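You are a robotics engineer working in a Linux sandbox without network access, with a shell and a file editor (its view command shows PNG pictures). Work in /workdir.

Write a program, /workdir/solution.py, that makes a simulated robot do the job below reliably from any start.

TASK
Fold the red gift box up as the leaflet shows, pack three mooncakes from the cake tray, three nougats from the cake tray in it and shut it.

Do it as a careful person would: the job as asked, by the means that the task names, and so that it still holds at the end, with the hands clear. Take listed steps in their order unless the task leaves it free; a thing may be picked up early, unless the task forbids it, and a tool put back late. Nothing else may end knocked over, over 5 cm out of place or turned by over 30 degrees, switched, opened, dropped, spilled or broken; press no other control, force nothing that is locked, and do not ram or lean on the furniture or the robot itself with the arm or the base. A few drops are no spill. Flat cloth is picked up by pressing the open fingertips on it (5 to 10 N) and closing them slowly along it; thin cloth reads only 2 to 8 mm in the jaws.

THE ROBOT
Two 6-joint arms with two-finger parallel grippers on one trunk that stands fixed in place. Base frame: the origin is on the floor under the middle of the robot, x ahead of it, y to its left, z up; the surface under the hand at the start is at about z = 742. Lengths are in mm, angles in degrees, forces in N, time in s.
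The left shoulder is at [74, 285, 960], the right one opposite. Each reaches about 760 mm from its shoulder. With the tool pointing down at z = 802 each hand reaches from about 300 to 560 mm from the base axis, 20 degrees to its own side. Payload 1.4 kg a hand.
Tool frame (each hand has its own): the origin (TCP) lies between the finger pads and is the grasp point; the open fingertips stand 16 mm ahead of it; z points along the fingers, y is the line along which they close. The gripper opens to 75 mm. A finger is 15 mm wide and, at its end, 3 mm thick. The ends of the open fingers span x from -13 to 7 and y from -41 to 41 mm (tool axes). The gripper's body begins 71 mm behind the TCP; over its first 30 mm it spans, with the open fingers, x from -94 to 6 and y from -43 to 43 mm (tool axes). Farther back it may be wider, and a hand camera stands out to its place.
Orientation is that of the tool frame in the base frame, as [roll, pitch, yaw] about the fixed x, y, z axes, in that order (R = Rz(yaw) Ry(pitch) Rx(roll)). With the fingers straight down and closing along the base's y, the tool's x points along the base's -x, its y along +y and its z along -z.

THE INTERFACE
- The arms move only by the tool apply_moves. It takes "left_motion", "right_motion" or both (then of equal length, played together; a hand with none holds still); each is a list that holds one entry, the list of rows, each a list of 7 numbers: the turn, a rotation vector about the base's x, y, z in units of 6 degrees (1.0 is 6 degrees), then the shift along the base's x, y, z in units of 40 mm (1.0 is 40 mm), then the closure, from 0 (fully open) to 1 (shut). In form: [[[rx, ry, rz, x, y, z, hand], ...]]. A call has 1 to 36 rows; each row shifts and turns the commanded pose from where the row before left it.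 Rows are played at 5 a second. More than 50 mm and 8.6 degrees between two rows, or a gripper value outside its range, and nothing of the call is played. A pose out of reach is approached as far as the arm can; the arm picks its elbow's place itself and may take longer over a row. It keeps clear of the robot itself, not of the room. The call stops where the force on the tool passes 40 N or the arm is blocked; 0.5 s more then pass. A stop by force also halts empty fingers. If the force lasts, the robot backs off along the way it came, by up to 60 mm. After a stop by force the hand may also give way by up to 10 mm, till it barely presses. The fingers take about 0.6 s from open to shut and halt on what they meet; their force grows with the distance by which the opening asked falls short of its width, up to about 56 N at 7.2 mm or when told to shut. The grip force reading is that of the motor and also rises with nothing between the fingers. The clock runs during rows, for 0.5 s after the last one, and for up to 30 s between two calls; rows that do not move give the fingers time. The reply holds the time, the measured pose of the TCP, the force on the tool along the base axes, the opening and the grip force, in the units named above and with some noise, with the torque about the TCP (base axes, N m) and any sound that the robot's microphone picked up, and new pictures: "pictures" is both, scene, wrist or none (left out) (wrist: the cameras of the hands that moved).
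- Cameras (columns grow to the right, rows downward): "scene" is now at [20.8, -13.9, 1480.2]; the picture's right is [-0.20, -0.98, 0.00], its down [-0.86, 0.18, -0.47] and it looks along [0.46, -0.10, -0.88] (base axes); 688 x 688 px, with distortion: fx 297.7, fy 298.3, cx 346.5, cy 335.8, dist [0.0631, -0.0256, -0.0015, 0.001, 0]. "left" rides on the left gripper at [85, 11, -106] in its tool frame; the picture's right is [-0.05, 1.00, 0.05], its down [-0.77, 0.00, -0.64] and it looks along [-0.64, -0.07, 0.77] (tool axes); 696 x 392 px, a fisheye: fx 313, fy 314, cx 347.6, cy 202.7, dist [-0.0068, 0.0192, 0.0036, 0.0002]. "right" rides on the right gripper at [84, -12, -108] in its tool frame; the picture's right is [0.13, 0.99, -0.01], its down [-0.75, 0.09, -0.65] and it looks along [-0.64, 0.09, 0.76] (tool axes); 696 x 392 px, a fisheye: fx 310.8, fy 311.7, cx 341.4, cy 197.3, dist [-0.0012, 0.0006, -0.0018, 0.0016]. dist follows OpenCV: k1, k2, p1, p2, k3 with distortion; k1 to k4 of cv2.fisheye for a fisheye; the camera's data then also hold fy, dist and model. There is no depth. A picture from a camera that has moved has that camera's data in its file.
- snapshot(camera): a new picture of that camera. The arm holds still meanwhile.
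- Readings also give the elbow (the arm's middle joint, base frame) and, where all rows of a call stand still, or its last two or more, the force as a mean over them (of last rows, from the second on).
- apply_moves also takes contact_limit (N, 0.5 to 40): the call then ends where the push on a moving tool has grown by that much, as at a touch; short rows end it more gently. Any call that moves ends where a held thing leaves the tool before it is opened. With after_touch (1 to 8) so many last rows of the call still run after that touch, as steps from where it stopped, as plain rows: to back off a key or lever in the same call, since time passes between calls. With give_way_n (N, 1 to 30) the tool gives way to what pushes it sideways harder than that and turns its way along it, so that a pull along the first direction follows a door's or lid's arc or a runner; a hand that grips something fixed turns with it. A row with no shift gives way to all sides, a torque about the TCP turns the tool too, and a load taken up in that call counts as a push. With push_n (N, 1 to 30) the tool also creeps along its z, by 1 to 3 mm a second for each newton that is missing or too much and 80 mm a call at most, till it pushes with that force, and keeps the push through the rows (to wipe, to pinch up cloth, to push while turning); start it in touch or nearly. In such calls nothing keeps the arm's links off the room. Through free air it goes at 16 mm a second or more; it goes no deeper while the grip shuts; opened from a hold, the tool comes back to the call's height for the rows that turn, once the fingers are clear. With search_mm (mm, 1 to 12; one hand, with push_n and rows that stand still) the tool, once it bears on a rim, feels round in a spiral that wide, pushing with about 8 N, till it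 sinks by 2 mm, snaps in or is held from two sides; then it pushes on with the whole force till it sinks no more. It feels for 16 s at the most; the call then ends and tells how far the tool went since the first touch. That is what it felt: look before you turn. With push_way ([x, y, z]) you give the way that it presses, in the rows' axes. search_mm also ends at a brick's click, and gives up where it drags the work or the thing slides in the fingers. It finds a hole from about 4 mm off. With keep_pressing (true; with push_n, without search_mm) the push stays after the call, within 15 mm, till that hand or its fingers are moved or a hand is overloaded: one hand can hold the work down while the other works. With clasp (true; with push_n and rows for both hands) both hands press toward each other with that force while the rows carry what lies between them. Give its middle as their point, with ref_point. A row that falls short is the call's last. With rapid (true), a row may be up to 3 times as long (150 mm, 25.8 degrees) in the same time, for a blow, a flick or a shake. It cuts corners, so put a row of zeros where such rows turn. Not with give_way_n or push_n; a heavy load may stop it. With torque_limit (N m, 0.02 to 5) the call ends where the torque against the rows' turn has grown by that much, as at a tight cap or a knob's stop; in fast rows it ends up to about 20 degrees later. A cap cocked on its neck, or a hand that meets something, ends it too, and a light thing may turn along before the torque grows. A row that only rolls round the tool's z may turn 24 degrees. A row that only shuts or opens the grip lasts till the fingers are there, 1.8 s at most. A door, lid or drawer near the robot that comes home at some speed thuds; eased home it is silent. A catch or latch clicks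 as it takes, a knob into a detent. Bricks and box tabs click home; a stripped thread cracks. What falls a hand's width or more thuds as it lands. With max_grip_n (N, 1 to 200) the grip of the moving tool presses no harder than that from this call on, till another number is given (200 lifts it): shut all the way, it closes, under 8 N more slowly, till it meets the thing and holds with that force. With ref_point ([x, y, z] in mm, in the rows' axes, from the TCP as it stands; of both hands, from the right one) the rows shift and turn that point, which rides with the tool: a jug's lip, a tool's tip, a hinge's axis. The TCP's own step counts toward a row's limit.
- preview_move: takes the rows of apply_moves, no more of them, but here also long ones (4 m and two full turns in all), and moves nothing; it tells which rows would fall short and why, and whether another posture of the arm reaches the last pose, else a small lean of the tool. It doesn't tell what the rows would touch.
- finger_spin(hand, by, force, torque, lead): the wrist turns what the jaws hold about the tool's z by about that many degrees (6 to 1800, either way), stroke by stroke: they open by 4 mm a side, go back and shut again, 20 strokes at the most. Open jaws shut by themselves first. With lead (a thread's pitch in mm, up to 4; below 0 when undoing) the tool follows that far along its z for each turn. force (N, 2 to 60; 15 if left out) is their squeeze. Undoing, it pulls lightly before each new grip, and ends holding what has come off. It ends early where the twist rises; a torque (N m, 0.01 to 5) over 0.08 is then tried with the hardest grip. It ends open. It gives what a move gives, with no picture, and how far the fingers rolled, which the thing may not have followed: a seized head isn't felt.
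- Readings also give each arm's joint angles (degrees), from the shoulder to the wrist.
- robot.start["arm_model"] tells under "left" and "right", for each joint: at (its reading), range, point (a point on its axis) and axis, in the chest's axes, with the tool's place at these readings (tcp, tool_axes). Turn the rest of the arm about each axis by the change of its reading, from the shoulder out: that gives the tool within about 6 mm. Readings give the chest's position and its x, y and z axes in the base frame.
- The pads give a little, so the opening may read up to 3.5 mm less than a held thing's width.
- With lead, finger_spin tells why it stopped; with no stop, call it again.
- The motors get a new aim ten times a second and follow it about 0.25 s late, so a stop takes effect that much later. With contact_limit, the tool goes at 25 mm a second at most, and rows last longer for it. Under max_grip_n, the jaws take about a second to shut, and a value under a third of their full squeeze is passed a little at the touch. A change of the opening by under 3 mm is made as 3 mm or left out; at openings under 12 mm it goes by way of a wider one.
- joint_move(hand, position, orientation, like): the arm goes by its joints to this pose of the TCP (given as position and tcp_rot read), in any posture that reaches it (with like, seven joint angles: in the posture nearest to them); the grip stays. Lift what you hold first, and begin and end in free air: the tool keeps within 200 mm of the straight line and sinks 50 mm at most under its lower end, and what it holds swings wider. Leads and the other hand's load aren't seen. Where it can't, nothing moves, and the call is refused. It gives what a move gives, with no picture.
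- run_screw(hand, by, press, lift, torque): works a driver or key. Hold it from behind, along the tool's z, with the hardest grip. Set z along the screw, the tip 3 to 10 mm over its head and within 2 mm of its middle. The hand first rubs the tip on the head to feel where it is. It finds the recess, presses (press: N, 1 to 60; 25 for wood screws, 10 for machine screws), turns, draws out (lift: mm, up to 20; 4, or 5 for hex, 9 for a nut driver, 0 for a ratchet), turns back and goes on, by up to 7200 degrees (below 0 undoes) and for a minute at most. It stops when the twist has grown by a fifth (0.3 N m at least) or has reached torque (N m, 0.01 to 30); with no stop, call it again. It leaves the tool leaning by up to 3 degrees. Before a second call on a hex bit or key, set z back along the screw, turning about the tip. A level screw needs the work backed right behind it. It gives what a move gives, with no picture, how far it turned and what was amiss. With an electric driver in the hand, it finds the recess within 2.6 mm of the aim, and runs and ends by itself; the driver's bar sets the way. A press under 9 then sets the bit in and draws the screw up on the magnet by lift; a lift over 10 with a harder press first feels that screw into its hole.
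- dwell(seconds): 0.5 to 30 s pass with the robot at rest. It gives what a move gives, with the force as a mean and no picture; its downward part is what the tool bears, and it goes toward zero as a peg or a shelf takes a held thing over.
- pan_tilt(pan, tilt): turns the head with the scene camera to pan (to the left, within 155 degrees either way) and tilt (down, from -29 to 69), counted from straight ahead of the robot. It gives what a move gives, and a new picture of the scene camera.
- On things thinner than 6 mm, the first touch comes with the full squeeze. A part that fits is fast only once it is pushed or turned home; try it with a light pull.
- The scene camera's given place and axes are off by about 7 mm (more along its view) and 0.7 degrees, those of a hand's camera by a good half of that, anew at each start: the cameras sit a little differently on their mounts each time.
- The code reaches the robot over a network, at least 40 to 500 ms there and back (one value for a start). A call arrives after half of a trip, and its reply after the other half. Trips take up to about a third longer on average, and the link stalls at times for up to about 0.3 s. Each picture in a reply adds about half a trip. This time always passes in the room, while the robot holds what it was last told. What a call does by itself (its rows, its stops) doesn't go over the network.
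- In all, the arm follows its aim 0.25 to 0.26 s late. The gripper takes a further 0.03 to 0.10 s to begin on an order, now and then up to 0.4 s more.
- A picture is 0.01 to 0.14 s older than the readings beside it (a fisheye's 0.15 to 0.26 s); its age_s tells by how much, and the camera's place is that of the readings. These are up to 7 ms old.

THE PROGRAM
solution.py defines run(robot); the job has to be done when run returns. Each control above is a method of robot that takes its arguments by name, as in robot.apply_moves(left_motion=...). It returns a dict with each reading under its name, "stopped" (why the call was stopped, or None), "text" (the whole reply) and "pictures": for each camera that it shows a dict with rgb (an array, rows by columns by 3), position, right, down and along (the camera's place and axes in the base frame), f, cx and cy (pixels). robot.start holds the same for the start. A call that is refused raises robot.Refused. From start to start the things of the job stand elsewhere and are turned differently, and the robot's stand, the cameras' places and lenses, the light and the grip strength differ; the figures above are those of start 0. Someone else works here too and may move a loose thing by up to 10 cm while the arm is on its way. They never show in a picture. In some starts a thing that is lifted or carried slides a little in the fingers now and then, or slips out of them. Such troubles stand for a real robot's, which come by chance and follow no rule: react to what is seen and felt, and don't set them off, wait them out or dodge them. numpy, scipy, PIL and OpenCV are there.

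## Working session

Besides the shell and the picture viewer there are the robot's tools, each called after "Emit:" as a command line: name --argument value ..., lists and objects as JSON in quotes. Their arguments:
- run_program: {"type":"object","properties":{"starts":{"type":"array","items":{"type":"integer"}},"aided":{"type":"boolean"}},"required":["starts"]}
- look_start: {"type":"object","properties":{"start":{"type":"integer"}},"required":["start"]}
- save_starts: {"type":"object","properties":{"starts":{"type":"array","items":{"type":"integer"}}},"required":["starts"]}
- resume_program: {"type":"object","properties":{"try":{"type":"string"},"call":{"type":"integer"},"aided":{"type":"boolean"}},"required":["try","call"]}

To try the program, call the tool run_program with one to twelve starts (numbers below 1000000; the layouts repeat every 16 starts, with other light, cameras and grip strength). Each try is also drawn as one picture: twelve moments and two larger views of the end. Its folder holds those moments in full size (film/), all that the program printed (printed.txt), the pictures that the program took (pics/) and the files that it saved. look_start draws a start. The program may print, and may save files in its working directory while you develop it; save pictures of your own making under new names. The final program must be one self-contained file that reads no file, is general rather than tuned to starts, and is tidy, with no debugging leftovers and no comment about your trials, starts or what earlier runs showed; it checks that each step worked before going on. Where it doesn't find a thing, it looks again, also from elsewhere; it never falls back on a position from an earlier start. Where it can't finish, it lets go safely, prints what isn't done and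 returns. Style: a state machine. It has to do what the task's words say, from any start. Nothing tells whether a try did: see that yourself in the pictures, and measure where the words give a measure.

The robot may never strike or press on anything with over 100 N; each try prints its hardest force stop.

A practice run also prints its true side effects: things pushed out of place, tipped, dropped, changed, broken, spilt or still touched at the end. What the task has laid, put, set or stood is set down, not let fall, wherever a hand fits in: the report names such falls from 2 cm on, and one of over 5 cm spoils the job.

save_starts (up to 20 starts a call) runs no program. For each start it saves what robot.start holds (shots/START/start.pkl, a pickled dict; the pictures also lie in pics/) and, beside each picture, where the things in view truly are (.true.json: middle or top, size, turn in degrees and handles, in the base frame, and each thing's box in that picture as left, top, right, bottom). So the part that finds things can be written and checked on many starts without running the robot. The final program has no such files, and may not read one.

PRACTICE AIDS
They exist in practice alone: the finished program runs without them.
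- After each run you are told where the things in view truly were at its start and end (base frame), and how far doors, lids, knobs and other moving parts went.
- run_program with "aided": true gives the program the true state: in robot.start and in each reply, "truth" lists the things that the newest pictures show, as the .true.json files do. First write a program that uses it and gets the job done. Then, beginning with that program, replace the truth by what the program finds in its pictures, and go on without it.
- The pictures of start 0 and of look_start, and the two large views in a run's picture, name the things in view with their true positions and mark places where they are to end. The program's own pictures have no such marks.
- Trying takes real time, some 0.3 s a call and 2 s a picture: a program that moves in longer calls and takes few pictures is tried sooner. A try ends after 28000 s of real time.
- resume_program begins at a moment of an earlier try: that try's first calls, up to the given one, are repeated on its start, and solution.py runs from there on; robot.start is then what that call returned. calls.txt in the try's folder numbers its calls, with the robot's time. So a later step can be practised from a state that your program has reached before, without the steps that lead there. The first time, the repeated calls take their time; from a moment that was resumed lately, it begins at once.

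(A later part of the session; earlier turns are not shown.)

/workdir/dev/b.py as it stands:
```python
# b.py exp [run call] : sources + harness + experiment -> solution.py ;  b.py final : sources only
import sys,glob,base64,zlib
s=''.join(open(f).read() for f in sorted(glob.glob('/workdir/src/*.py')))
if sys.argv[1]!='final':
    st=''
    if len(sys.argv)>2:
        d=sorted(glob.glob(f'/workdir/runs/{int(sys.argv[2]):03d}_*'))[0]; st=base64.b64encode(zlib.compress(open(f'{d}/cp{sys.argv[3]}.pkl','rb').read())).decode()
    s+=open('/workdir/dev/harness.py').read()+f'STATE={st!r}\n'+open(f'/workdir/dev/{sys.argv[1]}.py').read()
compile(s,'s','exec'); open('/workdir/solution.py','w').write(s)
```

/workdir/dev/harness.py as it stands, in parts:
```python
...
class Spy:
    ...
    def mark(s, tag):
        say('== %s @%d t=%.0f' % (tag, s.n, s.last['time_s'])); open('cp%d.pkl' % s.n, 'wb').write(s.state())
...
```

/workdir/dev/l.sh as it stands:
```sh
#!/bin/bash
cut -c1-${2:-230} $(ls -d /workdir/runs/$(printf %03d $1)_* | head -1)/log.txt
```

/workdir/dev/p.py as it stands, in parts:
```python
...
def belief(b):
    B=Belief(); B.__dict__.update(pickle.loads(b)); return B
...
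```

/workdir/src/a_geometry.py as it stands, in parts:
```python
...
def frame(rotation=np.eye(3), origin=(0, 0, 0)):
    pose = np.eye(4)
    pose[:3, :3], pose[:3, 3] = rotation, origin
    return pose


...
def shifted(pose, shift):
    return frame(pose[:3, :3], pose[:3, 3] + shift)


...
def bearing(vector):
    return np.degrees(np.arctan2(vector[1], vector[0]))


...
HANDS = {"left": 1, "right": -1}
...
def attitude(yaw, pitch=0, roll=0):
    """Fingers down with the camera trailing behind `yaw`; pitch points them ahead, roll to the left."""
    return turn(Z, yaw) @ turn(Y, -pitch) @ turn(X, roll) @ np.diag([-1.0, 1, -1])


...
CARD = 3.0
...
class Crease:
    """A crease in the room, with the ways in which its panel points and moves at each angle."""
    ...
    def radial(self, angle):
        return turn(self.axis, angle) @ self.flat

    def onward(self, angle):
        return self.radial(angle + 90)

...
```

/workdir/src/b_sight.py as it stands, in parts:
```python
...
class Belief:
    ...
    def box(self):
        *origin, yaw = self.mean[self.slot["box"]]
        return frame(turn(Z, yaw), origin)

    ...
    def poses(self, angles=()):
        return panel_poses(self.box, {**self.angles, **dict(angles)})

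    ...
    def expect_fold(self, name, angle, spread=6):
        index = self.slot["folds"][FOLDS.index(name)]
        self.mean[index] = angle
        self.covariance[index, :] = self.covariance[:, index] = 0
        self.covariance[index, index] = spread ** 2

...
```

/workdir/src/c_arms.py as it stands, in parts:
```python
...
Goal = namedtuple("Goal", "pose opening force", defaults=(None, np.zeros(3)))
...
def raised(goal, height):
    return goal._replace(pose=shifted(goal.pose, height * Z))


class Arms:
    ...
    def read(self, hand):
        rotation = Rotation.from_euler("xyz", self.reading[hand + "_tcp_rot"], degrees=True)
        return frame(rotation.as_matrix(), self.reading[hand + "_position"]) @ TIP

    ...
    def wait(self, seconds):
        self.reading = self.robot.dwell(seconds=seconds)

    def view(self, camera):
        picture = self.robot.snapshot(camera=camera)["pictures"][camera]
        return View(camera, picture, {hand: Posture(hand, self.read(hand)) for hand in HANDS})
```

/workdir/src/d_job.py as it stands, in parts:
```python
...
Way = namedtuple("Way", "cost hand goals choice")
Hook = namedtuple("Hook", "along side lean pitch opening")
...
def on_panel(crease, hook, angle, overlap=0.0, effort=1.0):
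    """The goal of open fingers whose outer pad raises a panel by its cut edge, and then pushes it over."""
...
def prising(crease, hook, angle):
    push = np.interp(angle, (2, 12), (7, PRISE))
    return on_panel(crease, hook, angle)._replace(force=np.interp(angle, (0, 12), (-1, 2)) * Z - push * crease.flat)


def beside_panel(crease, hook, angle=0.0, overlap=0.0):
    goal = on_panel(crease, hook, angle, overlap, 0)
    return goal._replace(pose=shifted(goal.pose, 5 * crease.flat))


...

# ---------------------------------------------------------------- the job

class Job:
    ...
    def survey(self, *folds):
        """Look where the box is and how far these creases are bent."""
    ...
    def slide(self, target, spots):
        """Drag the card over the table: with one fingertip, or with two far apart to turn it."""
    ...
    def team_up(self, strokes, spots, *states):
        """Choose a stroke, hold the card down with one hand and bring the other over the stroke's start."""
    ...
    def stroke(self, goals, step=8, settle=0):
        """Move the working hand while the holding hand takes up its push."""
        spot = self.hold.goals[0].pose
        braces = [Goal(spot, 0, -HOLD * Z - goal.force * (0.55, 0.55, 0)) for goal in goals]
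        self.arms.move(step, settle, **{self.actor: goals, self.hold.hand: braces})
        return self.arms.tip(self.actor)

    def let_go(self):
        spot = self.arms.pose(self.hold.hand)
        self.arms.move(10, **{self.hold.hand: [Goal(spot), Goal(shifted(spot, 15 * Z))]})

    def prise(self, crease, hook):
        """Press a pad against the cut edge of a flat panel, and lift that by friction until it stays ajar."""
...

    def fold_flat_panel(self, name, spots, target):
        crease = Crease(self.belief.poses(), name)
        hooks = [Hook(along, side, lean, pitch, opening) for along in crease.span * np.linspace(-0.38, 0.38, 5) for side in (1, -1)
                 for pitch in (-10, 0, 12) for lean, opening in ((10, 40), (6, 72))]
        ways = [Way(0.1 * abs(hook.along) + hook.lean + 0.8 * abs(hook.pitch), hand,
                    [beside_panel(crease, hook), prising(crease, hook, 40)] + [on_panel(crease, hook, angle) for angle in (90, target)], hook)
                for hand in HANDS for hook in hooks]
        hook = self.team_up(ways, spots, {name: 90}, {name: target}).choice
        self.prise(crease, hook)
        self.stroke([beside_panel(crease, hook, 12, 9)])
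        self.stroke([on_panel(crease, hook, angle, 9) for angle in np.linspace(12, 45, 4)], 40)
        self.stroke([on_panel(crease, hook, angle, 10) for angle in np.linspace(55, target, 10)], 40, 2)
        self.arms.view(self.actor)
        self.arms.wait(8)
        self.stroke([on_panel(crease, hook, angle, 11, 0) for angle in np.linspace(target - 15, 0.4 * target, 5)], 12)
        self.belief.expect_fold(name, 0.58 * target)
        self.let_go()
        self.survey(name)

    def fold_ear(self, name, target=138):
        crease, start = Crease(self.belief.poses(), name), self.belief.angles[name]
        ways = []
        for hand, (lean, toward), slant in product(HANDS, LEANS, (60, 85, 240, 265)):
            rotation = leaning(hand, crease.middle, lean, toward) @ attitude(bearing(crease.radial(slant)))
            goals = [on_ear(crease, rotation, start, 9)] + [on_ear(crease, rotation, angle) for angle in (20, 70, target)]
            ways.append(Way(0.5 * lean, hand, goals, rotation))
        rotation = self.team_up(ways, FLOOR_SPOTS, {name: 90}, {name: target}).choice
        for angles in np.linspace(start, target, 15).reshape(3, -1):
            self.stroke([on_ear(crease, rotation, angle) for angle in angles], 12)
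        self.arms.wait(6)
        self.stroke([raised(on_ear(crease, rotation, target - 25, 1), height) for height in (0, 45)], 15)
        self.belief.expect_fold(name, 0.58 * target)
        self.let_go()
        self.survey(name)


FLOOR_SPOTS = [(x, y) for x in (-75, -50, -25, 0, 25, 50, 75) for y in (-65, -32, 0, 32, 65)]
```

```bash
cd /workdir && dev/l.sh 51 | grep -v 'w75$\|~~\|w0$'
```

```text
   slide [('left', ((0, 40), Stance(spin=0, lean=0, toward=0)))]
#84 l[-1.5 41.2 15.1] F(-3 1 1) w0 rs=79 ls=79
#89 l[61.9 0.4 1.1] F(-5 2 9) w0 rgb=(400, 114, 744, -6, 0)
   fit s1.00 l1.00 r0.95 [398.4 103.6 743.   -7.2] ls=79 rs=80
== m @95 t=208
   plan right [] 2 hold (-75, 65) (0, 20, -60) 6
#101 l[-75.5 66.7 1.2] F(-2 1 18) w0 r[-91.8 -143.1 32.5] F(-2 -8 4) w0 lfe=19 ls=81
#102 l[-75.8 67.0 1.2] F(-1 -1 19) w0 r[-70.3 -87.4 32.8] F(-3 -6 2) w0 rgb=(400, 114, 744, -7, 0) lfe=92 ls=80
#103 l[-75.5 68.0 1.1] F(-1 0 22) w0 r[-81.8 -56.5 32.6] F(1 0 0) w0 lfe=138 ls=75
#105 l[-75.5 68.4 1.1] F(-2 0 20) w0 r[-73.3 -72.7 77.7] F(-1 -1 -2) w0 lfe=81 ls=73
#107 l[-169.7 307.7 169.3] F(0 -0 0) w73 r[-90.0 -316.8 166.3] F(0 0 0) w73
   scan left front ear 80.0
   fit s0.98 l1.00 r0.97 [398.  103.9 743.4  -7.4] lfe=83
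== left front ear @110 t=242
   plan right [] 6 hold (75, 65) (45, 24, 0) 9
#116 l[67.1 64.3 -2.4] F(4 0 18) w0 r[84.6 -141.5 31.3] F(1 -5 6) w0 rfe=18 rs=84
#117 l[67.8 65.8 -2.0] F(-0 1 19) w0 r[64.8 -89.1 31.5] F(-7 -6 0) w0 rgb=(400, 115, 744, -6, 0) rfe=88 rs=72
#118 l[67.2 66.8 -2.2] F(1 -0 17) w0 r[77.3 -55.4 30.6] F(-6 -7 -0) w0 rfe=147
#120 l[67.1 66.6 -2.3] F(2 -0 19) w0 r[63.8 -75.1 73.0] F(-6 -6 -2) w0 rfe=87 rs=71
#121 l[66.5 66.6 11.8] F(1 -1 -4) w0 rgb=(399, 115, 744, -6, 0) rfe=86
   scan right front ear 80.0
   fit s0.97 l0.99 r0.94 [397.5 104.8 743.6  -7.1] rs=79(71) rfe=83(86)
== right front ear @125 t=276
   plan left [] 6 hold (-50, -32) (-45, 20, 60) 7
#132 l[-86.2 135.5 29.6] F(-2 4 2) w0 r[-48.0 -38.8 -4.1] F(-3 -0 24) w0 lbe=30 ls=78
#133 l[-70.8 85.7 33.2] F(0 2 0) w0 r[-48.6 -39.0 -4.2] F(0 1 24) w0 lbe=98 ls=76
#134 l[-82.5 54.9 29.9] F(1 1 0) w0 r[-48.1 -38.9 -3.9] F(-0 1 24) w0 lbe=145 ls=72
#136 l[-70.8 70.8 74.7] F(1 0 -1) w0 r[-48.4 -39.2 -4.1] F(-2 1 23) w0 lbe=86
#137 r[-48.9 -39.2 8.7] F(-0 -0 -1) w0 lbe=85
   scan left back ear 80.0
   fit s0.96 l1.00 r0.98 [397.6 104.6 744.   -7. ] lbe=82(85) rs=79(71)
== left back ear @141 t=310
   plan left [] 10 hold (75, -32) (95, 24, 0) 9
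#146 r[65.5 -40.9 -7.5] F(0 1 21) w0 rgb=(397, 113, 744, -7, 0)
#147 l[82.8 124.9 30.4] F(3 -0 -0) w0 r[63.6 -38.8 -7.0] F(4 2 20) w0 rbe=-1
#152 r[65.9 -42.6 6.9] F(5 6 -2) w0 rgb=(396, 113, 744, -7, 0)
   scan right back ear 0.0
   fit s0.99 l1.00 r0.97 [394.8 102.6 744.2  -7.4] rs=78(71) rbe=-4(-1)
== right back ear @156 t=345
== end @156 t=345
```

```bash
cd /workdir && python - <<'EOF'
s=open('src/d_job.py').read()
s=s.replace('''# ---------------------------------------------------------------- the job
''','''def on_roll(crease, along, rotation, wall, knee, opening, effort=1.0):
    """The goal of fingers that roll the front up: the inner one pushes the inner wall over, the outer one backs the wall."""
    angle = wall + knee
    root = crease.middle + along * crease.axis + 53.1 * crease.radial(wall) + 6.8 * crease.radial(wall + knee / 2)
    point = root + 49.6 * crease.radial(angle) - 12 * crease.radial(max(angle, 90)) - CARD / 2 * crease.onward(angle)
    point += (np.interp(angle, (90, 170, 200), (5, 3, 0)) + opening / 2) * crease.flat
    force = np.interp(angle, (200, 270), (4.3, 1)) * crease.onward(np.clip(angle, 80, 180))
    return Goal(frame(rotation, point), opening, effort * force)


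# ---------------------------------------------------------------- the job
''')
s=s.replace('''

FLOOR_SPOTS =''','''
    def roll_front(self):
        crease, angles = Crease(self.belief.poses(), "front wall"), self.belief.angles
        stages = [(angles["front wall"], angles["wall top"] + angles["inner wall"], 0), (15, 65, 0), (35, 75, 0), (50, 78, 30), (68, 82, 60),
                  (85, 90, 66), (90, 105, 62), (90, 125, 46), (90, 145, 35), (90, 160, 24), (90, 180, 7)]
        ways = []
        for hand, along, side, pitch in product(HANDS, (-25, 0, 25), (1, -1), (-10, 0, 12)):
            rotation = attitude(bearing(side * crease.axis), pitch)
            first = on_roll(crease, along, rotation, *stages[0], 0)
            goals = [first._replace(pose=shifted(first.pose, 10 * crease.flat))] + [on_roll(crease, along, rotation, *stage) for stage in stages[1::2]]
            ways.append(Way(0.2 * abs(along) + abs(pitch), hand, goals, (along, rotation)))
        way = self.team_up(ways, FLOOR_SPOTS, {"front wall": 90, "inner wall": 90})
        self.stroke(way.goals[:1])
        for stage in stages:
            self.stroke([on_roll(crease, *way.choice, *stage)], 10, 1)
            self.arms.view(self.actor)
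        end = on_roll(crease, *way.choice, *stages[-1], 0)._replace(opening=25)
        self.stroke([end, end, raised(end, 55)], 20)
        for name in ("front wall", "wall top", "inner wall"):
            self.belief.expect_fold(name, 90)
        self.let_go()
        self.survey("front wall", "left side", "right side")


FLOOR_SPOTS =''')
open('src/d_job.py','w').write(s)
EOF
cat > dev/e3.py <<'EOF'
def to(j,x,y): j.slide(frame(j.belief.box[:3,:3],(x,y,j.belief.box[2,3])),[(0,40)])
def main(j):
    for n in ('left side','right side'): j.belief.expect_fold(n,72)
    j.belief.mean[2]=742.8
    j.fold_ear('right back ear'); SPY.mark('ears')
    j.fold_flat_panel('inner wall',FLOOR_SPOTS,100); SPY.mark('iw')
    for n in ('front wall','wall top','inner wall'): j.belief.expect_fold(n,SPY.T[n]['now'])
    j.roll_front()
EOF
python dev/b.py e3 51 156 && python dev/fake.py | grep -v scan
```

```text
cpu 9.85081696510315
   plan left [] 0 hold (50, -32) (95, 24, 0) 9
== ears @170 t=0
   plan right [0, -1, 6, 0, 72] 6 hold (0, 65) (0, 12, 0) 4
== iw @190 t=0
   plan right [0] 0 hold (0, 65) (45, 24, 0) 10
== end @223 t=0
```

Emit:
resume_program --try "051_start0" --call 156 --aided true

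```text
start 0: the program ran to its end; ended at 468 s after 69 calls; force stops 0; side effects: none; picture: runs/052_start0/film.png
truly, at the start (base frame, mm): red gift box middle [425.0, 126.0, 744.0], turned -20.0 degrees; mooncake middle [471.0, -344.0, 756.0], turned 10.0 degrees; red gift box inside top [425.0, 128.0, 745.0], turned -20.0 degrees; mooncake middle [358.0, -272.0, 756.0], turned 133.0 degrees; mooncake middle [450.0, -170.0, 756.0], turned 145.0 degrees; nougat middle [388.0, -363.0, 756.0], turned 123.0 degrees; nougat middle [361.0, -186.0, 756.0], turned -17.0 degrees; nougat middle [459.0, -262.0, 756.0], turned 31.0 degrees; red gift box left front ear middle [265.0, 66.0, 744.0], turned to -0.0 degrees (shut 90.0, open 0.0); cake tray middle [414.0, -260.0, 749.0], turned -167.0 degrees; red gift box wall top middle [375.0, -8.0, 744.0], turned to -0.0 degrees (shut 90.0, open 0.0); red gift box inner wall middle [364.0, -35.0, 744.0], turned to -0.0 degrees (shut 90.0, open 0.0); red gift box front wall middle [385.0, 20.0, 744.0], turned to -0.0 degrees (shut 90.0, open 0.0); red gift box left side middle [305.0, 171.0, 744.0], turned to 0.0 degrees (shut 90.0, open 0.0); red gift box right front ear middle [505.0, -24.0, 744.0], turned to 0.0 degrees (shut 90.0, open 0.0); red gift box left back ear middle [344.0, 276.0, 744.0], turned to 0.0 degrees (shut 90.0, open 0.0)
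truly, at the end (base frame, mm): red gift box middle [395.0, 112.0, 744.0], turned -7.0 degrees; mooncake middle [471.0, -344.0, 756.0], turned 10.0 degrees; red gift box inside top [395.0, 114.0, 745.0], turned -7.0 degrees; mooncake middle [358.0, -272.0, 756.0], turned 133.0 degrees; mooncake middle [450.0, -170.0, 756.0], turned 145.0 degrees; nougat middle [388.0, -363.0, 756.0], turned 123.0 degrees; nougat middle [361.0, -186.0, 756.0], turned -17.0 degrees; nougat middle [459.0, -262.0, 756.0], turned 31.0 degrees; red gift box left lid wing middle [305.0, 349.0, 744.0], turned to 0.0 degrees (shut 90.0, open 0.0); red gift box inner wall middle [376.0, -46.0, 775.0], turned to 14.5 degrees (shut 90.0, open 0.0); cake tray middle [414.0, -260.0, 749.0], turned -167.0 degrees; red gift box lid flap middle [434.0, 435.0, 744.0], turned to 0.0 degrees (shut 90.0, open 0.0); red gift box wall top middle [378.0, -29.0, 751.0], turned to 33.9 degrees (shut 90.0, open 0.0); red gift box lid middle [422.0, 332.0, 744.0], turned to 0.0 degrees (shut 90.0, open 0.0); red gift box left front ear middle [303.0, 35.0, 778.0], turned to 80.7 degrees (shut 90.0, open 0.0); red gift box front wall middle [382.0, 0.0, 746.0], turned to 5.6 degrees (shut 90.0, open 0.0)
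truly, parts that move: red gift box left front ear turns from 90 (shut) to 0 (open) degrees: -0 at the start, -0.2 to 137.9 on the way, 80.7 at the end; red gift box wall top turns from 90 (shut) to 0 (open) degrees: -0 at the start, -0 to 65.2 on the way, 33.9 at the end; red gift box inner wall turns from 90 (shut) to 0 (open) degrees: -0 at the start, -0 to 32.8 on the way, 14.5 at the end; red gift box front wall turns from 90 (shut) to 0 (open) degrees: -0 at the start, -0 to 22.8 on the way, 5.6 at the end; red gift box left side turns from 90 (shut) to 0 (open) degrees: 0 at the start, 0 to 81 on the way, 71.9 at the end; red gift box right front ear turns from 90 (shut) to 0 (open) degrees: 0 at the start, -0.1 to 146.9 on the way, 86.2 at the end; red gift box left back ear turns from 90 (shut) to 0 (open) degrees: 0 at the start, -0.2 to 145.4 on the way, 85.3 at the end; red gift box left lid wing turns from 90 (shut) to 0 (open) degrees: 0 at the start, 0 to 0 on the way, 0 at the end
```

```bash
cd /workdir && dev/l.sh 52 | grep -v 'w75$\|~~\|w0$' | sed 's/ l\[[^]]*\] F([^)]*) w0 r/ r/'
```

```text
   plan left [] 0 hold (50, -32) (95, 24, 0) 9
#157 r[50.2 -33.9 17.9] F(0 0 2) w0 rbe=-1 rfe=86 rs=71
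#162 r[39.5 -40.0 -4.8] F(4 3 20) w0 rgb=(395, 112, 744, -7, 0) rbe=18 rs=78
#163 r[39.8 -41.2 -5.3] F(0 0 22) w0 rbe=97 rs=77
#164 r[39.5 -41.2 -5.5] F(3 5 21) w0 rbe=163 rs=74
#165 rbe=164
#166 r[40.0 -41.8 -5.7] F(1 2 21) w0 rbe=97 rs=73
#167 r[40.8 -43.6 9.8] F(2 3 -2) w0 rgb=(394, 111, 744, -7, 0) rbe=96
   scan right back ear 100.0
   fit s1.00 l1.00 r0.99 [392.8 101.7 742.9  -8. ] ls=71 lfe=83 lbe=83 rs=74 rfe=84 rbe=96
== ears @171 t=380
   plan right [0, -1, 6, 0, 72] 6 hold (0, 65) (0, 12, 0) 4
#172 r[0.5 -166.8 17.5] F(0 -1 1) w72
#176 r[0.5 -166.2 5.4] F(-0 0 1) w72
#177 r[0.3 -166.9 2.5] F(4 2 5) w72
#178 r[0.4 -167.1 2.4] F(4 2 6) w72
#179 r[1.1 -157.1 7.4] F(5 -7 -2) w73 fw=1
#180 r[2.4 -145.1 37.6] F(-6 -17 5) w73 rgb=(395, 112, 744, -7, 0) iw=21 wt=17 fw=0
#181 r[-0.2 -162.2 23.0] F(1 2 0) w72 iw=6 wt=3
#182 r[-0.1 -165.2 3.3] F(-6 -2 1) w72
#183 r[-0.5 -151.1 29.6] F(-7 -9 2) w72 iw=13 wt=10 fw=7
#184 r[1.4 -124.7 41.0] F(-4 -8 2) w25 iw=33 wt=58
#186 iw=32 wt=59
#187 r[-1.0 -149.9 23.4] F(4 2 -0) w72 iw=16 wt=32 fw=1
   scan inner wall 56.0
   fit s1.00 l0.98 r0.99 [393.3 103.  743.   -7.6] wt=-0(32) iw=50(16)
== iw @192 t=428
   plan right [0] 0 hold (0, 65) (45, 20, -60) 8
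#193 r[-1.0 -195.7 45.4] F(0 0 1) w0 ls=72
#198 r[1.9 -177.6 32.5] F(-3 -7 6) w0 iw=19 wt=37 fw=0
#200 r[3.4 -144.3 55.8] F(-4 -4 -0) w0 iw=25 wt=54 fw=12
#202 r[3.9 -116.1 71.3] F(-3 -5 0) w0 iw=29 wt=65 fw=23
#204 r[7.5 -100.9 77.0] F(-4 -3 1) w30 iw=15 fw=6 wt=34
#206 r[5.4 -95.4 74.1] F(-3 -2 0) w60
#208 r[2.4 -86.7 59.5] F(-6 -7 0) w66
#210 r[1.3 -80.5 45.1] F(-6 -6 0) w62
#212 r[1.7 -76.8 34.1] F(1 -1 2) w46
#214 r[1.0 -78.6 23.9] F(5 4 -2) w35
#216 r[-0.1 -81.2 17.1] F(3 2 -0) w24
#218 r[-1.3 -84.4 12.8] F(4 3 -1) w7
#220 r[-0.2 -83.1 68.5] F(3 3 -1) w25 iw=14
   scan front wall 16.0
   scan left side 76.0
   scan right side 76.0
   fit s0.85 l0.86 r1.00 [393.  102.9 743.1  -7.8] fw=13(6) wt=89(34) iw=89(14)
== end @225 t=467
```

```bash
cd /workdir && python - <<'EOF'
s=open('src/d_job.py').read()
a=s.index('    def fold_flat_panel'); b=s.index('    def fold_ear')
s=s[:a]+'''    def raise_flat(self, crease, path, spots, *states):
        """Prise a panel off the table, then take it deeper on the pad and push it along a path."""
        hooks = [Hook(along, side, lean, pitch, opening) for along in crease.span * np.linspace(-0.38, 0.38, 5) for side in (1, -1)
                 for pitch in (-10, 0, 12) for lean, opening in ((10, 40), (6, 72))]
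        ways = [Way(0.1 * abs(hook.along) + hook.lean + 0.8 * abs(hook.pitch), hand,
                    [beside_panel(crease, hook), prising(crease, hook, 40)] + path(hook)[:0:-4], hook)
                for hand in HANDS for hook in hooks]
        hook = self.team_up(ways, spots, *states).choice
        self.prise(crease, hook)
        self.stroke([beside_panel(crease, hook, 10, 8)])
        for goal in path(hook):
            self.stroke([goal], 12)
        self.arms.wait(8)
        back = [goal._replace(force=np.zeros(3)) for goal in path(hook)[-2:-8:-1]]
        self.stroke(back + [raised(back[-1], 25)], 12)
        self.let_go()

    def fold_flat_panel(self, name, spots, target):
        crease = Crease(self.belief.poses(), name)
        self.raise_flat(crease, lambda hook: [on_panel(crease, hook, angle, 9) for angle in np.linspace(12, target, 13)],
                        spots, {name: 90}, {name: target})
        self.belief.expect_fold(name, 0.58 * target)
        self.survey(name)

    def raise_front(self):
        crease = Crease(self.belief.poses(), "inner wall")
        crease.middle, crease.depth, crease.span = crease.middle - 3.4 * crease.flat, 53, 70

        def path(hook):
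            goals = []
            for wall, knee in ((0, 12), (8, 20), (18, 28), (28, 35), (38, 42), (48, 48), (58, 54), (68, 60), (77, 66), (85, 74), (90, 85), (90, 100)):
                goal = on_panel(crease, hook, wall + knee, min(9 + wall / 10, 12), 0.7)
                goals.append(goal._replace(pose=shifted(goal.pose, 56.5 * (crease.radial(wall) - crease.flat))))
            return goals

        self.raise_flat(crease, path, FLOOR_SPOTS, {"front wall": 90, "inner wall": 90})
        for name, angle in (("front wall", 52), ("wall top", 34), ("inner wall", 18)):
            self.belief.expect_fold(name, angle)
        self.survey("front wall")

'''+s[b:]
a=s.index('        stages = [(angles'); b=s.index('        ways = []\n        for hand, along, side, pitch')
s=s[:a]+'''        stages = [(angles["front wall"], angles["wall top"] + angles["inner wall"], 62), (68, 62, 62), (82, 75, 62),
                  (88, 90, 62), (90, 105, 62), (90, 125, 46), (90, 145, 35), (90, 160, 24), (90, 170, 16), (90, 180, 7)]
'''+s[b:]
open('src/d_job.py','w').write(s)
EOF
cat > dev/e3.py <<'EOF'
def to(j,x,y): j.slide(frame(j.belief.box[:3,:3],(x,y,j.belief.box[2,3])),[(0,40)])
def main(j):
    j.raise_front(); 
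    for n in ('front wall','wall top','inner wall'): j.belief.expect_fold(n,SPY.T[n]['now'] or j.belief.angles[n])
    SPY.mark('fw')
    j.roll_front()
EOF
python dev/b.py e3 52 171 && python dev/fake.py | grep -v scan
```

```text
cpu 5.74408221244812
   plan right [27, -1, 6, 0, 72] 9 hold (-25, 65) (45, 20, -60) 10
== fw @200 t=0
   plan right [0] 0 hold (0, 65) (45, 20, -60) 7
== end @231 t=0
```

Emit:
resume_program --try "052_start0" --call 171 --aided true

```text
start 0: the program ran to its end; ended at 417 s after 22 calls; force stops 0; side effects: gift is still touched; gift inner is still touched; picture: runs/053_start0/film.png
truly, at the start (base frame, mm): red gift box middle [425.0, 126.0, 744.0], turned -20.0 degrees; mooncake middle [471.0, -344.0, 756.0], turned 10.0 degrees; red gift box inside top [425.0, 128.0, 745.0], turned -20.0 degrees; mooncake middle [358.0, -272.0, 756.0], turned 133.0 degrees; mooncake middle [450.0, -170.0, 756.0], turned 145.0 degrees; nougat middle [388.0, -363.0, 756.0], turned 123.0 degrees; nougat middle [361.0, -186.0, 756.0], turned -17.0 degrees; nougat middle [459.0, -262.0, 756.0], turned 31.0 degrees; red gift box left front ear middle [265.0, 66.0, 744.0], turned to -0.0 degrees (shut 90.0, open 0.0); cake tray middle [414.0, -260.0, 749.0], turned -167.0 degrees; red gift box wall top middle [375.0, -8.0, 744.0], turned to -0.0 degrees (shut 90.0, open 0.0); red gift box inner wall middle [364.0, -35.0, 744.0], turned to -0.0 degrees (shut 90.0, open 0.0); red gift box front wall middle [385.0, 20.0, 744.0], turned to -0.0 degrees (shut 90.0, open 0.0); red gift box left side middle [305.0, 171.0, 744.0], turned to 0.0 degrees (shut 90.0, open 0.0); red gift box right front ear middle [505.0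, -24.0, 744.0], turned to 0.0 degrees (shut 90.0, open 0.0); red gift box left back ear middle [344.0, 276.0, 744.0], turned to 0.0 degrees (shut 90.0, open 0.0)
truly, at the end (base frame, mm): red gift box middle [405.0, 171.0, 744.0], turned -8.0 degrees; mooncake middle [471.0, -344.0, 756.0], turned 10.0 degrees; red gift box inside top [405.0, 173.0, 745.0], turned -8.0 degrees; mooncake middle [358.0, -272.0, 756.0], turned 133.0 degrees; mooncake middle [450.0, -170.0, 756.0], turned 145.0 degrees; nougat middle [388.0, -363.0, 756.0], turned 123.0 degrees; nougat middle [361.0, -186.0, 756.0], turned -17.0 degrees; nougat middle [459.0, -262.0, 756.0], turned 31.0 degrees; red gift box inner wall middle [389.0, 54.0, 823.0], turned to 7.8 degrees (shut 90.0, open 0.0); red gift box wall top middle [390.0, 60.0, 794.0], turned to 9.4 degrees (shut 90.0, open 0.0); red gift box front wall middle [392.0, 73.0, 767.0], turned to 61.8 degrees (shut 90.0, open 0.0); red gift box left front ear middle [309.0, 96.0, 779.0], turned to 82.2 degrees (shut 90.0, open 0.0); red gift box left side middle [294.0, 186.0, 768.0], turned to 67.5 degrees (shut 90.0, open 0.0); red gift box left back ear middle [332.0, 268.0, 779.0], turned to 85.0 degrees (shut 90.0, open 0.0); red gift box back wall middle [420.0, 284.0, 744.0], turned to 0.0 degrees (shut 90.0, open 0.0); red gift box right front ear middle [475.0, 77.0, 778.0], turned to 88.3 degrees (shut 90.0, open 0.0)
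truly, parts that move: red gift box left front ear turns from 90 (shut) to 0 (open) degrees: -0 at the start, -0 to 126.2 on the way, 82.2 at the end; red gift box wall top turns from 90 (shut) to 0 (open) degrees: -0 at the start, -0 to 21.5 on the way, 9.4 at the end; red gift box inner wall turns from 90 (shut) to 0 (open) degrees: -0 at the start, -0 to 21 on the way, 7.8 at the end; red gift box front wall turns from 90 (shut) to 0 (open) degrees: -0 at the start, -0 to 99.9 on the way, 61.8 at the end; red gift box left side turns from 90 (shut) to 0 (open) degrees: 0 at the start, 0 to 72 on the way, 67.5 at the end; red gift box right front ear turns from 90 (shut) to 0 (open) degrees: 0 at the start, 0 to 90.7 on the way, 88.3 at the end; red gift box left back ear turns from 90 (shut) to 0 (open) degrees: 0 at the start, 0 to 85.4 on the way, 85 at the end; red gift box left lid wing turns from 90 (shut) to 0 (open) degrees: 0 at the start, 0 to 0 on the way, 0 at the end
```

```bash
cd /workdir && dev/l.sh 53 | grep -v 'w75$\|~~\|w0$' | sed 's/ l\[[^]]*\] F([^)]*) w0 r/ r/'
```

```text
   plan right [27, -1, 6, 0, 72] 9 hold (-25, 65) (45, 20, -60) 10
#172 r[-26.6 -166.6 17.4] F(-0 -0 2) w72 rbe=96 ls=72
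#176 r[-26.5 -165.4 5.3] F(-2 -1 2) w72
#177 r[-26.0 -167.0 2.7] F(-0 -0 6) w72
#178 r[-25.3 -156.8 7.0] F(-0 -11 -2) w73 rgb=(394, 112, 744, -7, 0) fw=1
#179 r[-23.6 -140.8 41.7] F(-2 -13 3) w73 rgb=(396, 114, 744, -7, 0) iw=21 wt=21 fw=0
#180 r[-28.3 -160.9 24.9] F(-3 -1 0) w72 iw=5 wt=5
#181 r[-26.6 -164.7 5.0] F(0 0 0) w72
#182 r[-25.3 -155.4 5.6] F(-2 -8 2) w72
#183 r[-25.0 -151.7 23.6] F(-2 -4 -1) w72 iw=10 wt=10 fw=5
#184 r[-25.0 -142.4 45.2] F(4 1 -2) w72 iw=14 wt=15 fw=13
#185 r[-25.2 -135.6 62.5] F(-2 -4 -0) w57 iw=18 wt=19 fw=22
#186 r[-25.4 -127.1 74.8] F(-5 -6 -1) w42 iw=19 wt=21 fw=32
#187 r[-25.8 -113.7 83.7] F(-4 -7 1) w29 wt=22 fw=45
#188 r[-26.5 -96.0 86.5] F(-4 -7 1) w26 iw=16 wt=19 fw=60
#189 r[-26.5 -77.2 85.8] F(-5 -8 2) w26 iw=14 wt=17 fw=74 lfe=84
#190 r[-26.2 -60.7 80.8] F(-7 -8 2) w26 iw=13 wt=16 fw=88 lfe=90
#191 r[-26.5 -50.1 74.7] F(-3 -6 4) w26 iw=14 wt=18 fw=95 lfe=107
#192 r[-28.6 -48.2 66.0] F(-3 -8 10) w27 wt=20 fw=100 lfe=126 ls=69
#193 r[-28.0 -54.2 68.2] F(-2 -4 1) w23 !stopped in row 1 (right hand): the held thing left the tool; the commanded pose is now the measured one rgb=(405, 171, 744, -8, 0) iw=8 wt=9 fw=62 lfe=84 ls=6
<run_path>.Trouble: stopped in row 1 (right hand): the held thing left the tool; the commanded pose is now the measured one
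run:1038 main:1048 raise_front:938 raise_flat:914 stroke:887 move:614
== end @193 t=417
```

```bash
cd /workdir && ls && wc -l src/*.py dev/*.py && cat src/a_geometry.py
```

```text
dev
pics
runs
shots
solution.py
src
start0
tmp
  262 src/a_geometry.py
  265 src/b_sight.py
  148 src/c_arms.py
  307 src/d_job.py
    9 dev/b.py
   26 dev/col.py
   19 dev/colfit.py
   16 dev/e1.py
    9 dev/e2.py
    6 dev/e3.py
   31 dev/e4.py
   20 dev/e5.py
   35 dev/fake.py
   16 dev/feas.py
   53 dev/fit0.py
   62 dev/harness.py
   91 dev/lib0.py
   11 dev/mk.py
   30 dev/p.py
   18 dev/s.py
   19 dev/t.py
   24 dev/v.py
 1477 total
"""Fold a flat gift box as its leaflet shows, pack the cakes in it and shut it.

Lengths are in mm, angles in degrees and forces in N. Poses are 4 x 4 matrices;
the pose of a hand is that of the point midway between its fingertips.
"""
import re
from collections import namedtuple
from itertools import product

import cv2
import numpy as np
from scipy.optimize import least_squares
from scipy.spatial.transform import Rotation

# ---------------------------------------------------------------- geometry

X, Y, Z = np.eye(3)


def turn(axis, degrees):
    return cv2.Rodrigues(np.asarray(axis, float) * np.radians(degrees))[0]


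def frame(rotation=np.eye(3), origin=(0, 0, 0)):
    pose = np.eye(4)
    pose[:3, :3], pose[:3, 3] = rotation, origin
    return pose


def about(point, axis, degrees):
    rotation = turn(axis, degrees)
    return frame(rotation, point - rotation @ point)


def shifted(pose, shift):
    return frame(pose[:3, :3], pose[:3, 3] + shift)


def apply(pose, points):
    return np.asarray(points, float) @ pose[:3, :3].T + pose[:3, 3]


def between(start, end):
    """The turn (a rotation vector) and the shift from one pose to another."""
    rotation = Rotation.from_matrix(end[:3, :3] @ start[:3, :3].T)
    return rotation.as_rotvec(degrees=True), end[:3, 3] - start[:3, 3]


def length(vectors):
    return np.linalg.norm(vectors, axis=-1)


def unit(vectors):
    return vectors / np.maximum(length(vectors), 1e-9)[..., None]


def heading(degrees):
    return turn(Z, degrees) @ X


def bearing(vector):
    return np.degrees(np.arctan2(vector[1], vector[0]))


def wrapped(degrees, period=360):
    return (degrees + period / 2) % period - period / 2


# ---------------------------------------------------------------- the arms

HANDS = {"left": 1, "right": -1}
FOOT = {hand: np.array([60.0, 300 * side, 960]) for hand, side in HANDS.items()}
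TIP = frame(origin=(2, 0, 16))
JOINT_RANGE = np.array([[-148, 173], [-88, 118], [14, 175], [-88, 88], [2, 178], [-118, 118]])
JOINT_STIFFNESS = np.array([310, 310, 310, 9.4, 9.4, 9.4]) * 1000 * np.pi / 180  # N mm per degree


def attitude(yaw, pitch=0, roll=0):
    """Fingers down with the camera trailing behind `yaw`; pitch points them ahead, roll to the left."""
    return turn(Z, yaw) @ turn(Y, -pitch) @ turn(X, roll) @ np.diag([-1.0, 1, -1])


def azimuth(hand, point):
    return bearing(point - FOOT[hand])


class Posture:
    """The joints of an arm that put its fingertips at a pose."""

    def __init__(self, hand, pose):
        side, foot, tool = HANDS[hand], FOOT[hand], pose[:3, :3]
        wrist = apply(pose, (-46, 0, -182.5))
        aim = azimuth(hand, wrist)
        out, across = heading(aim), heading(aim + 90)
        link = unit(tool[:, 2] - across * (tool[:, 2] @ across))
        shoulder, knuckle = foot + 20 * out, wrist - 74 * link
        span = knuckle - shoulder
        stretch = (span @ span - 264 ** 2 - 252.2 ** 2) / (2 * 264 * 252.2)
        bend = np.arccos(np.clip(stretch, -1, 1))
        lift = np.arctan2(span @ out, span[2]) - np.arctan2(252.2 * np.sin(bend), 264 + 252.2 * np.cos(bend))
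        elbow = shoulder + 264 * (out * np.sin(lift) + Z * np.cos(lift))
        slope = np.arctan2(link @ out, link[2]) % (2 * np.pi)
        swing = np.cross(across, link)
        spin = np.arctan2(np.cross(swing, tool[:, 0]) @ tool[:, 2], swing @ tool[:, 0])
        lift, bend, slope, lean, spin = np.degrees([lift, bend, slope, np.arcsin(tool[:, 2] @ across), spin])
        self.angles = np.array([-side * aim, lift, bend + 13.8, slope - lift - bend - 13.8,
                                90 + side * lean, -side * spin])
        self.margin = -90 * stretch if stretch > 1 else np.min([self.angles - JOINT_RANGE[:, 0],
                                                                JOINT_RANGE[:, 1] - self.angles])
        self.pose = pose
        self.points = np.array([foot, shoulder, elbow, knuckle, wrist, wrist])
        self.axes = np.array([Z, across, across, across, swing, tool[:, 2]])

    def displacement(self, offsets):
        """The motion of the hand when each joint turns by its offset."""
        return np.linalg.multi_dot([about(*joint) for joint in zip(self.points, self.axes, offsets)])

    def torques(self, point, force):
        return (np.cross(point - self.points, force) * self.axes).sum(1)

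    def led(self, force):
        """The pose to ask of the soft joints so that the fingertips push with a force."""
        return self.displacement(self.torques(self.pose[:3, 3], force) / JOINT_STIFFNESS) @ self.pose

    def weight(self):
        """The torque of the arm's own weight on each joint, in N m."""
        hand = self.torques(apply(self.pose, (-35, 0, -110)), -10 * Z)
        wrist = self.torques(self.points[3], -10 * Z) * [1, 1, 1, 0, 0, 0]
        elbow = self.torques(self.points[2], -12 * Z) * [1, 1, 0, 0, 0, 0]
        return (hand + wrist + elbow) / 1000

    def balls(self, opening):
        """Balls (x, y, z, radius) that cover fingers, hand, camera, wrist, forearm and upper arm, in this order."""
        half = opening / 2
        pair = np.array([(0, half + 2, -8, 8), (-10, half + 2, -28, 14), (-12, half + 6, -55, 18),
                         (-45, half + 6, -65, 18), (-17, max(22, half), -85, 24), (-70, max(22, half), -85, 24)])
        hand = np.r_[np.stack([pair, pair * (1, -1, 1, 1)], 1).reshape(-1, 4),
                     [(-46, 0, -120, 33), (-46, 0, -150, 33), (25, 0, -135, 16), (85, 0, -128, 26)]]
        shoulder, elbow, knuckle, wrist = self.points[1:5]
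        arm = np.r_[[wrist - 66 * self.axes[4], wrist, (wrist + knuckle) / 2],
                    np.linspace(knuckle, elbow + 40 * Z, 7), np.linspace(elbow, shoulder, 7)[:5]]
        radii = [39, 40, 46, 48, 42, 40, 42, 52, 62, 62] + [55] * 5
        return np.r_[np.c_[apply(self.pose, hand[:, :3]), hand[:, 3]], np.c_[arm, radii]]


def gap(balls, others):
    return (length(balls[:, None, :3] - others[:, :3]) - balls[:, None, 3] - others[:, 3]).min(initial=99)


def deck_gap(balls):
    """The room between an arm and the deck on which the arms stand."""
    return (np.hypot(np.maximum(balls[:, 0] - 150, 0), np.maximum(balls[:, 2] - 895, 0)) - balls[:, 3]).min()


# ---------------------------------------------------------------- the box

# The flat blank in the box frame: the origin is in the middle of the floor, x points to the
# right side and y to the lid. The first two corners of an outline are the ends of its crease.
CARD = 3.0
Panel = namedtuple("Panel", "parent corners hinge outward")


def make_panels():
    outlines = {
        "floor": (None, [(-101.5, -86.5), (101.5, -86.5), (101.5, 86.7), (-101.5, 86.7)]),
        "front wall": ("floor", [(-103, -86.5), (103, -86.5), (103, -139.6), (-103, -139.6)]),
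        "wall top": ("front wall", [(-100, -139.6), (100, -139.6), (100, -146.4), (-100, -146.4)]),
        "inner wall": ("wall top", [(-99, -146.4), (99, -146.4), (96.5, -196), (-96.5, -196)]),
        "back wall": ("floor", [(-103, 86.7), (103, 86.7), (103, 140), (-103, 140)]),
        "lid": ("back wall", [(-97, 140), (97, 140), (97, 303), (-97, 303)]),
        "lid flap": ("lid", [(-90, 303), (90, 303), (80, 347), (-80, 347)]),
    }
    ear = np.array([(104, 83.3), (152.5, 83.3), (152.5, 122.5), (142.5, 142.5), (104, 142.5)])
    wall = np.array([(101.5, -84), (101.5, 84), (154.5, 84), (154.5, -84)])
    wing = np.array([(97, 295.5), (97, 146.5), (112, 155), (126, 171), (141, 196), (141, 279)])
    for side, sign in (("left", -1), ("right", 1)):
        outlines[side + " side"] = ("floor", wall * (sign, 1))
        outlines[side + " front ear"] = (side + " side", ear * (sign, -1))
        outlines[side + " back ear"] = (side + " side", ear * (sign, 1))
        outlines[side + " lid wing"] = ("lid", wing * (sign, 1))
    panels = {}
    for name, (parent, outline) in outlines.items():
        corners = np.c_[outline, np.zeros(len(outline))]
        hinge = corners[:2].mean(0)
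        normal = unit(np.cross(corners[1] - corners[0], Z))
        panels[name] = Panel(parent, corners, hinge, normal * np.sign(normal @ (corners[2] - hinge)))
    return panels


PANELS = make_panels()
FOLDS = list(PANELS)[1:]


def panel_poses(box, angles):
    """For each panel, the pose that takes the flat blank to where that panel is."""
    poses = {"floor": box}
    for name in FOLDS:
        parent, _, hinge, outward = PANELS[name]
        poses[name] = poses[parent] @ about(hinge, np.cross(outward, Z), angles[name])
    return poses


def carried_by(fold, name):
    return name is not None and (name == fold or carried_by(fold, PANELS[name].parent))


def borders(corners):
    """The start, the end and the outward normal of each border of a convex outline."""
    ends = np.roll(corners, -1, 0)
    normals = unit(np.cross(ends - corners, Z))
    return corners, ends, normals * np.sign(normals[0] @ (corners[0] - corners.mean(0)))


def make_marks():
    """Points along all borders: their panel, place and outward normal, and whether the card is cut there."""
    marks = []
    for index, (name, panel) in enumerate(PANELS.items()):
        creases = [other.hinge for key, other in PANELS.items() if name in (key, other.parent)]
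        for start, end, normal in zip(*borders(panel.corners)):
            cut = all(abs((hinge - start) @ normal) > 1 for hinge in creases)
            for share in np.linspace(0, 1, int(length(end - start) / 5) + 2)[1:-1]:
                marks.append((index, start + share * (end - start), normal, cut))
    return [np.array(column) for column in zip(*marks)]


MARK_PANEL, MARK_PLACE, MARK_NORMAL, MARK_CUT = make_marks()
BORDERS = [borders(panel.corners) for panel in PANELS.values()]
OUTLINE = np.concatenate([panel.corners for panel in PANELS.values()])
CARRIES = np.array([[carried_by(fold, name) for fold in FOLDS] for name in PANELS])


def standing(poses):
    """Small balls along the borders of all panels that stand up from the table."""
    points = np.concatenate([apply(pose, MARK_PLACE[MARK_PANEL == index][::3])
                             for index, pose in enumerate(poses.values())])
    points = points[points[:, 2] > poses["floor"][2, 3] + 10]
    return np.c_[points, np.full(len(points), CARD)]


class Crease:
    """A crease in the room, with the ways in which its panel points and moves at each angle."""

    def __init__(self, poses, name):
        panel = PANELS[name]
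        pose = poses[panel.parent]
        self.middle = apply(pose, panel.hinge)
        self.flat, self.normal = pose[:3, :3] @ panel.outward, pose[:3, 2]
        self.axis = np.cross(self.flat, self.normal)
        self.span = length(panel.corners[1] - panel.corners[0])
        self.depth = ((panel.corners - panel.hinge) @ panel.outward).max()

    def radial(self, angle):
        return turn(self.axis, angle) @ self.flat

    def onward(self, angle):
        return self.radial(angle + 90)

    def push(self, angle, radius):
        """The force that bends the crease this far."""
        return self.onward(angle) * 0.014 * self.span * (11 + angle - 0.6 * max(angle - 35, 0)) / radius
```

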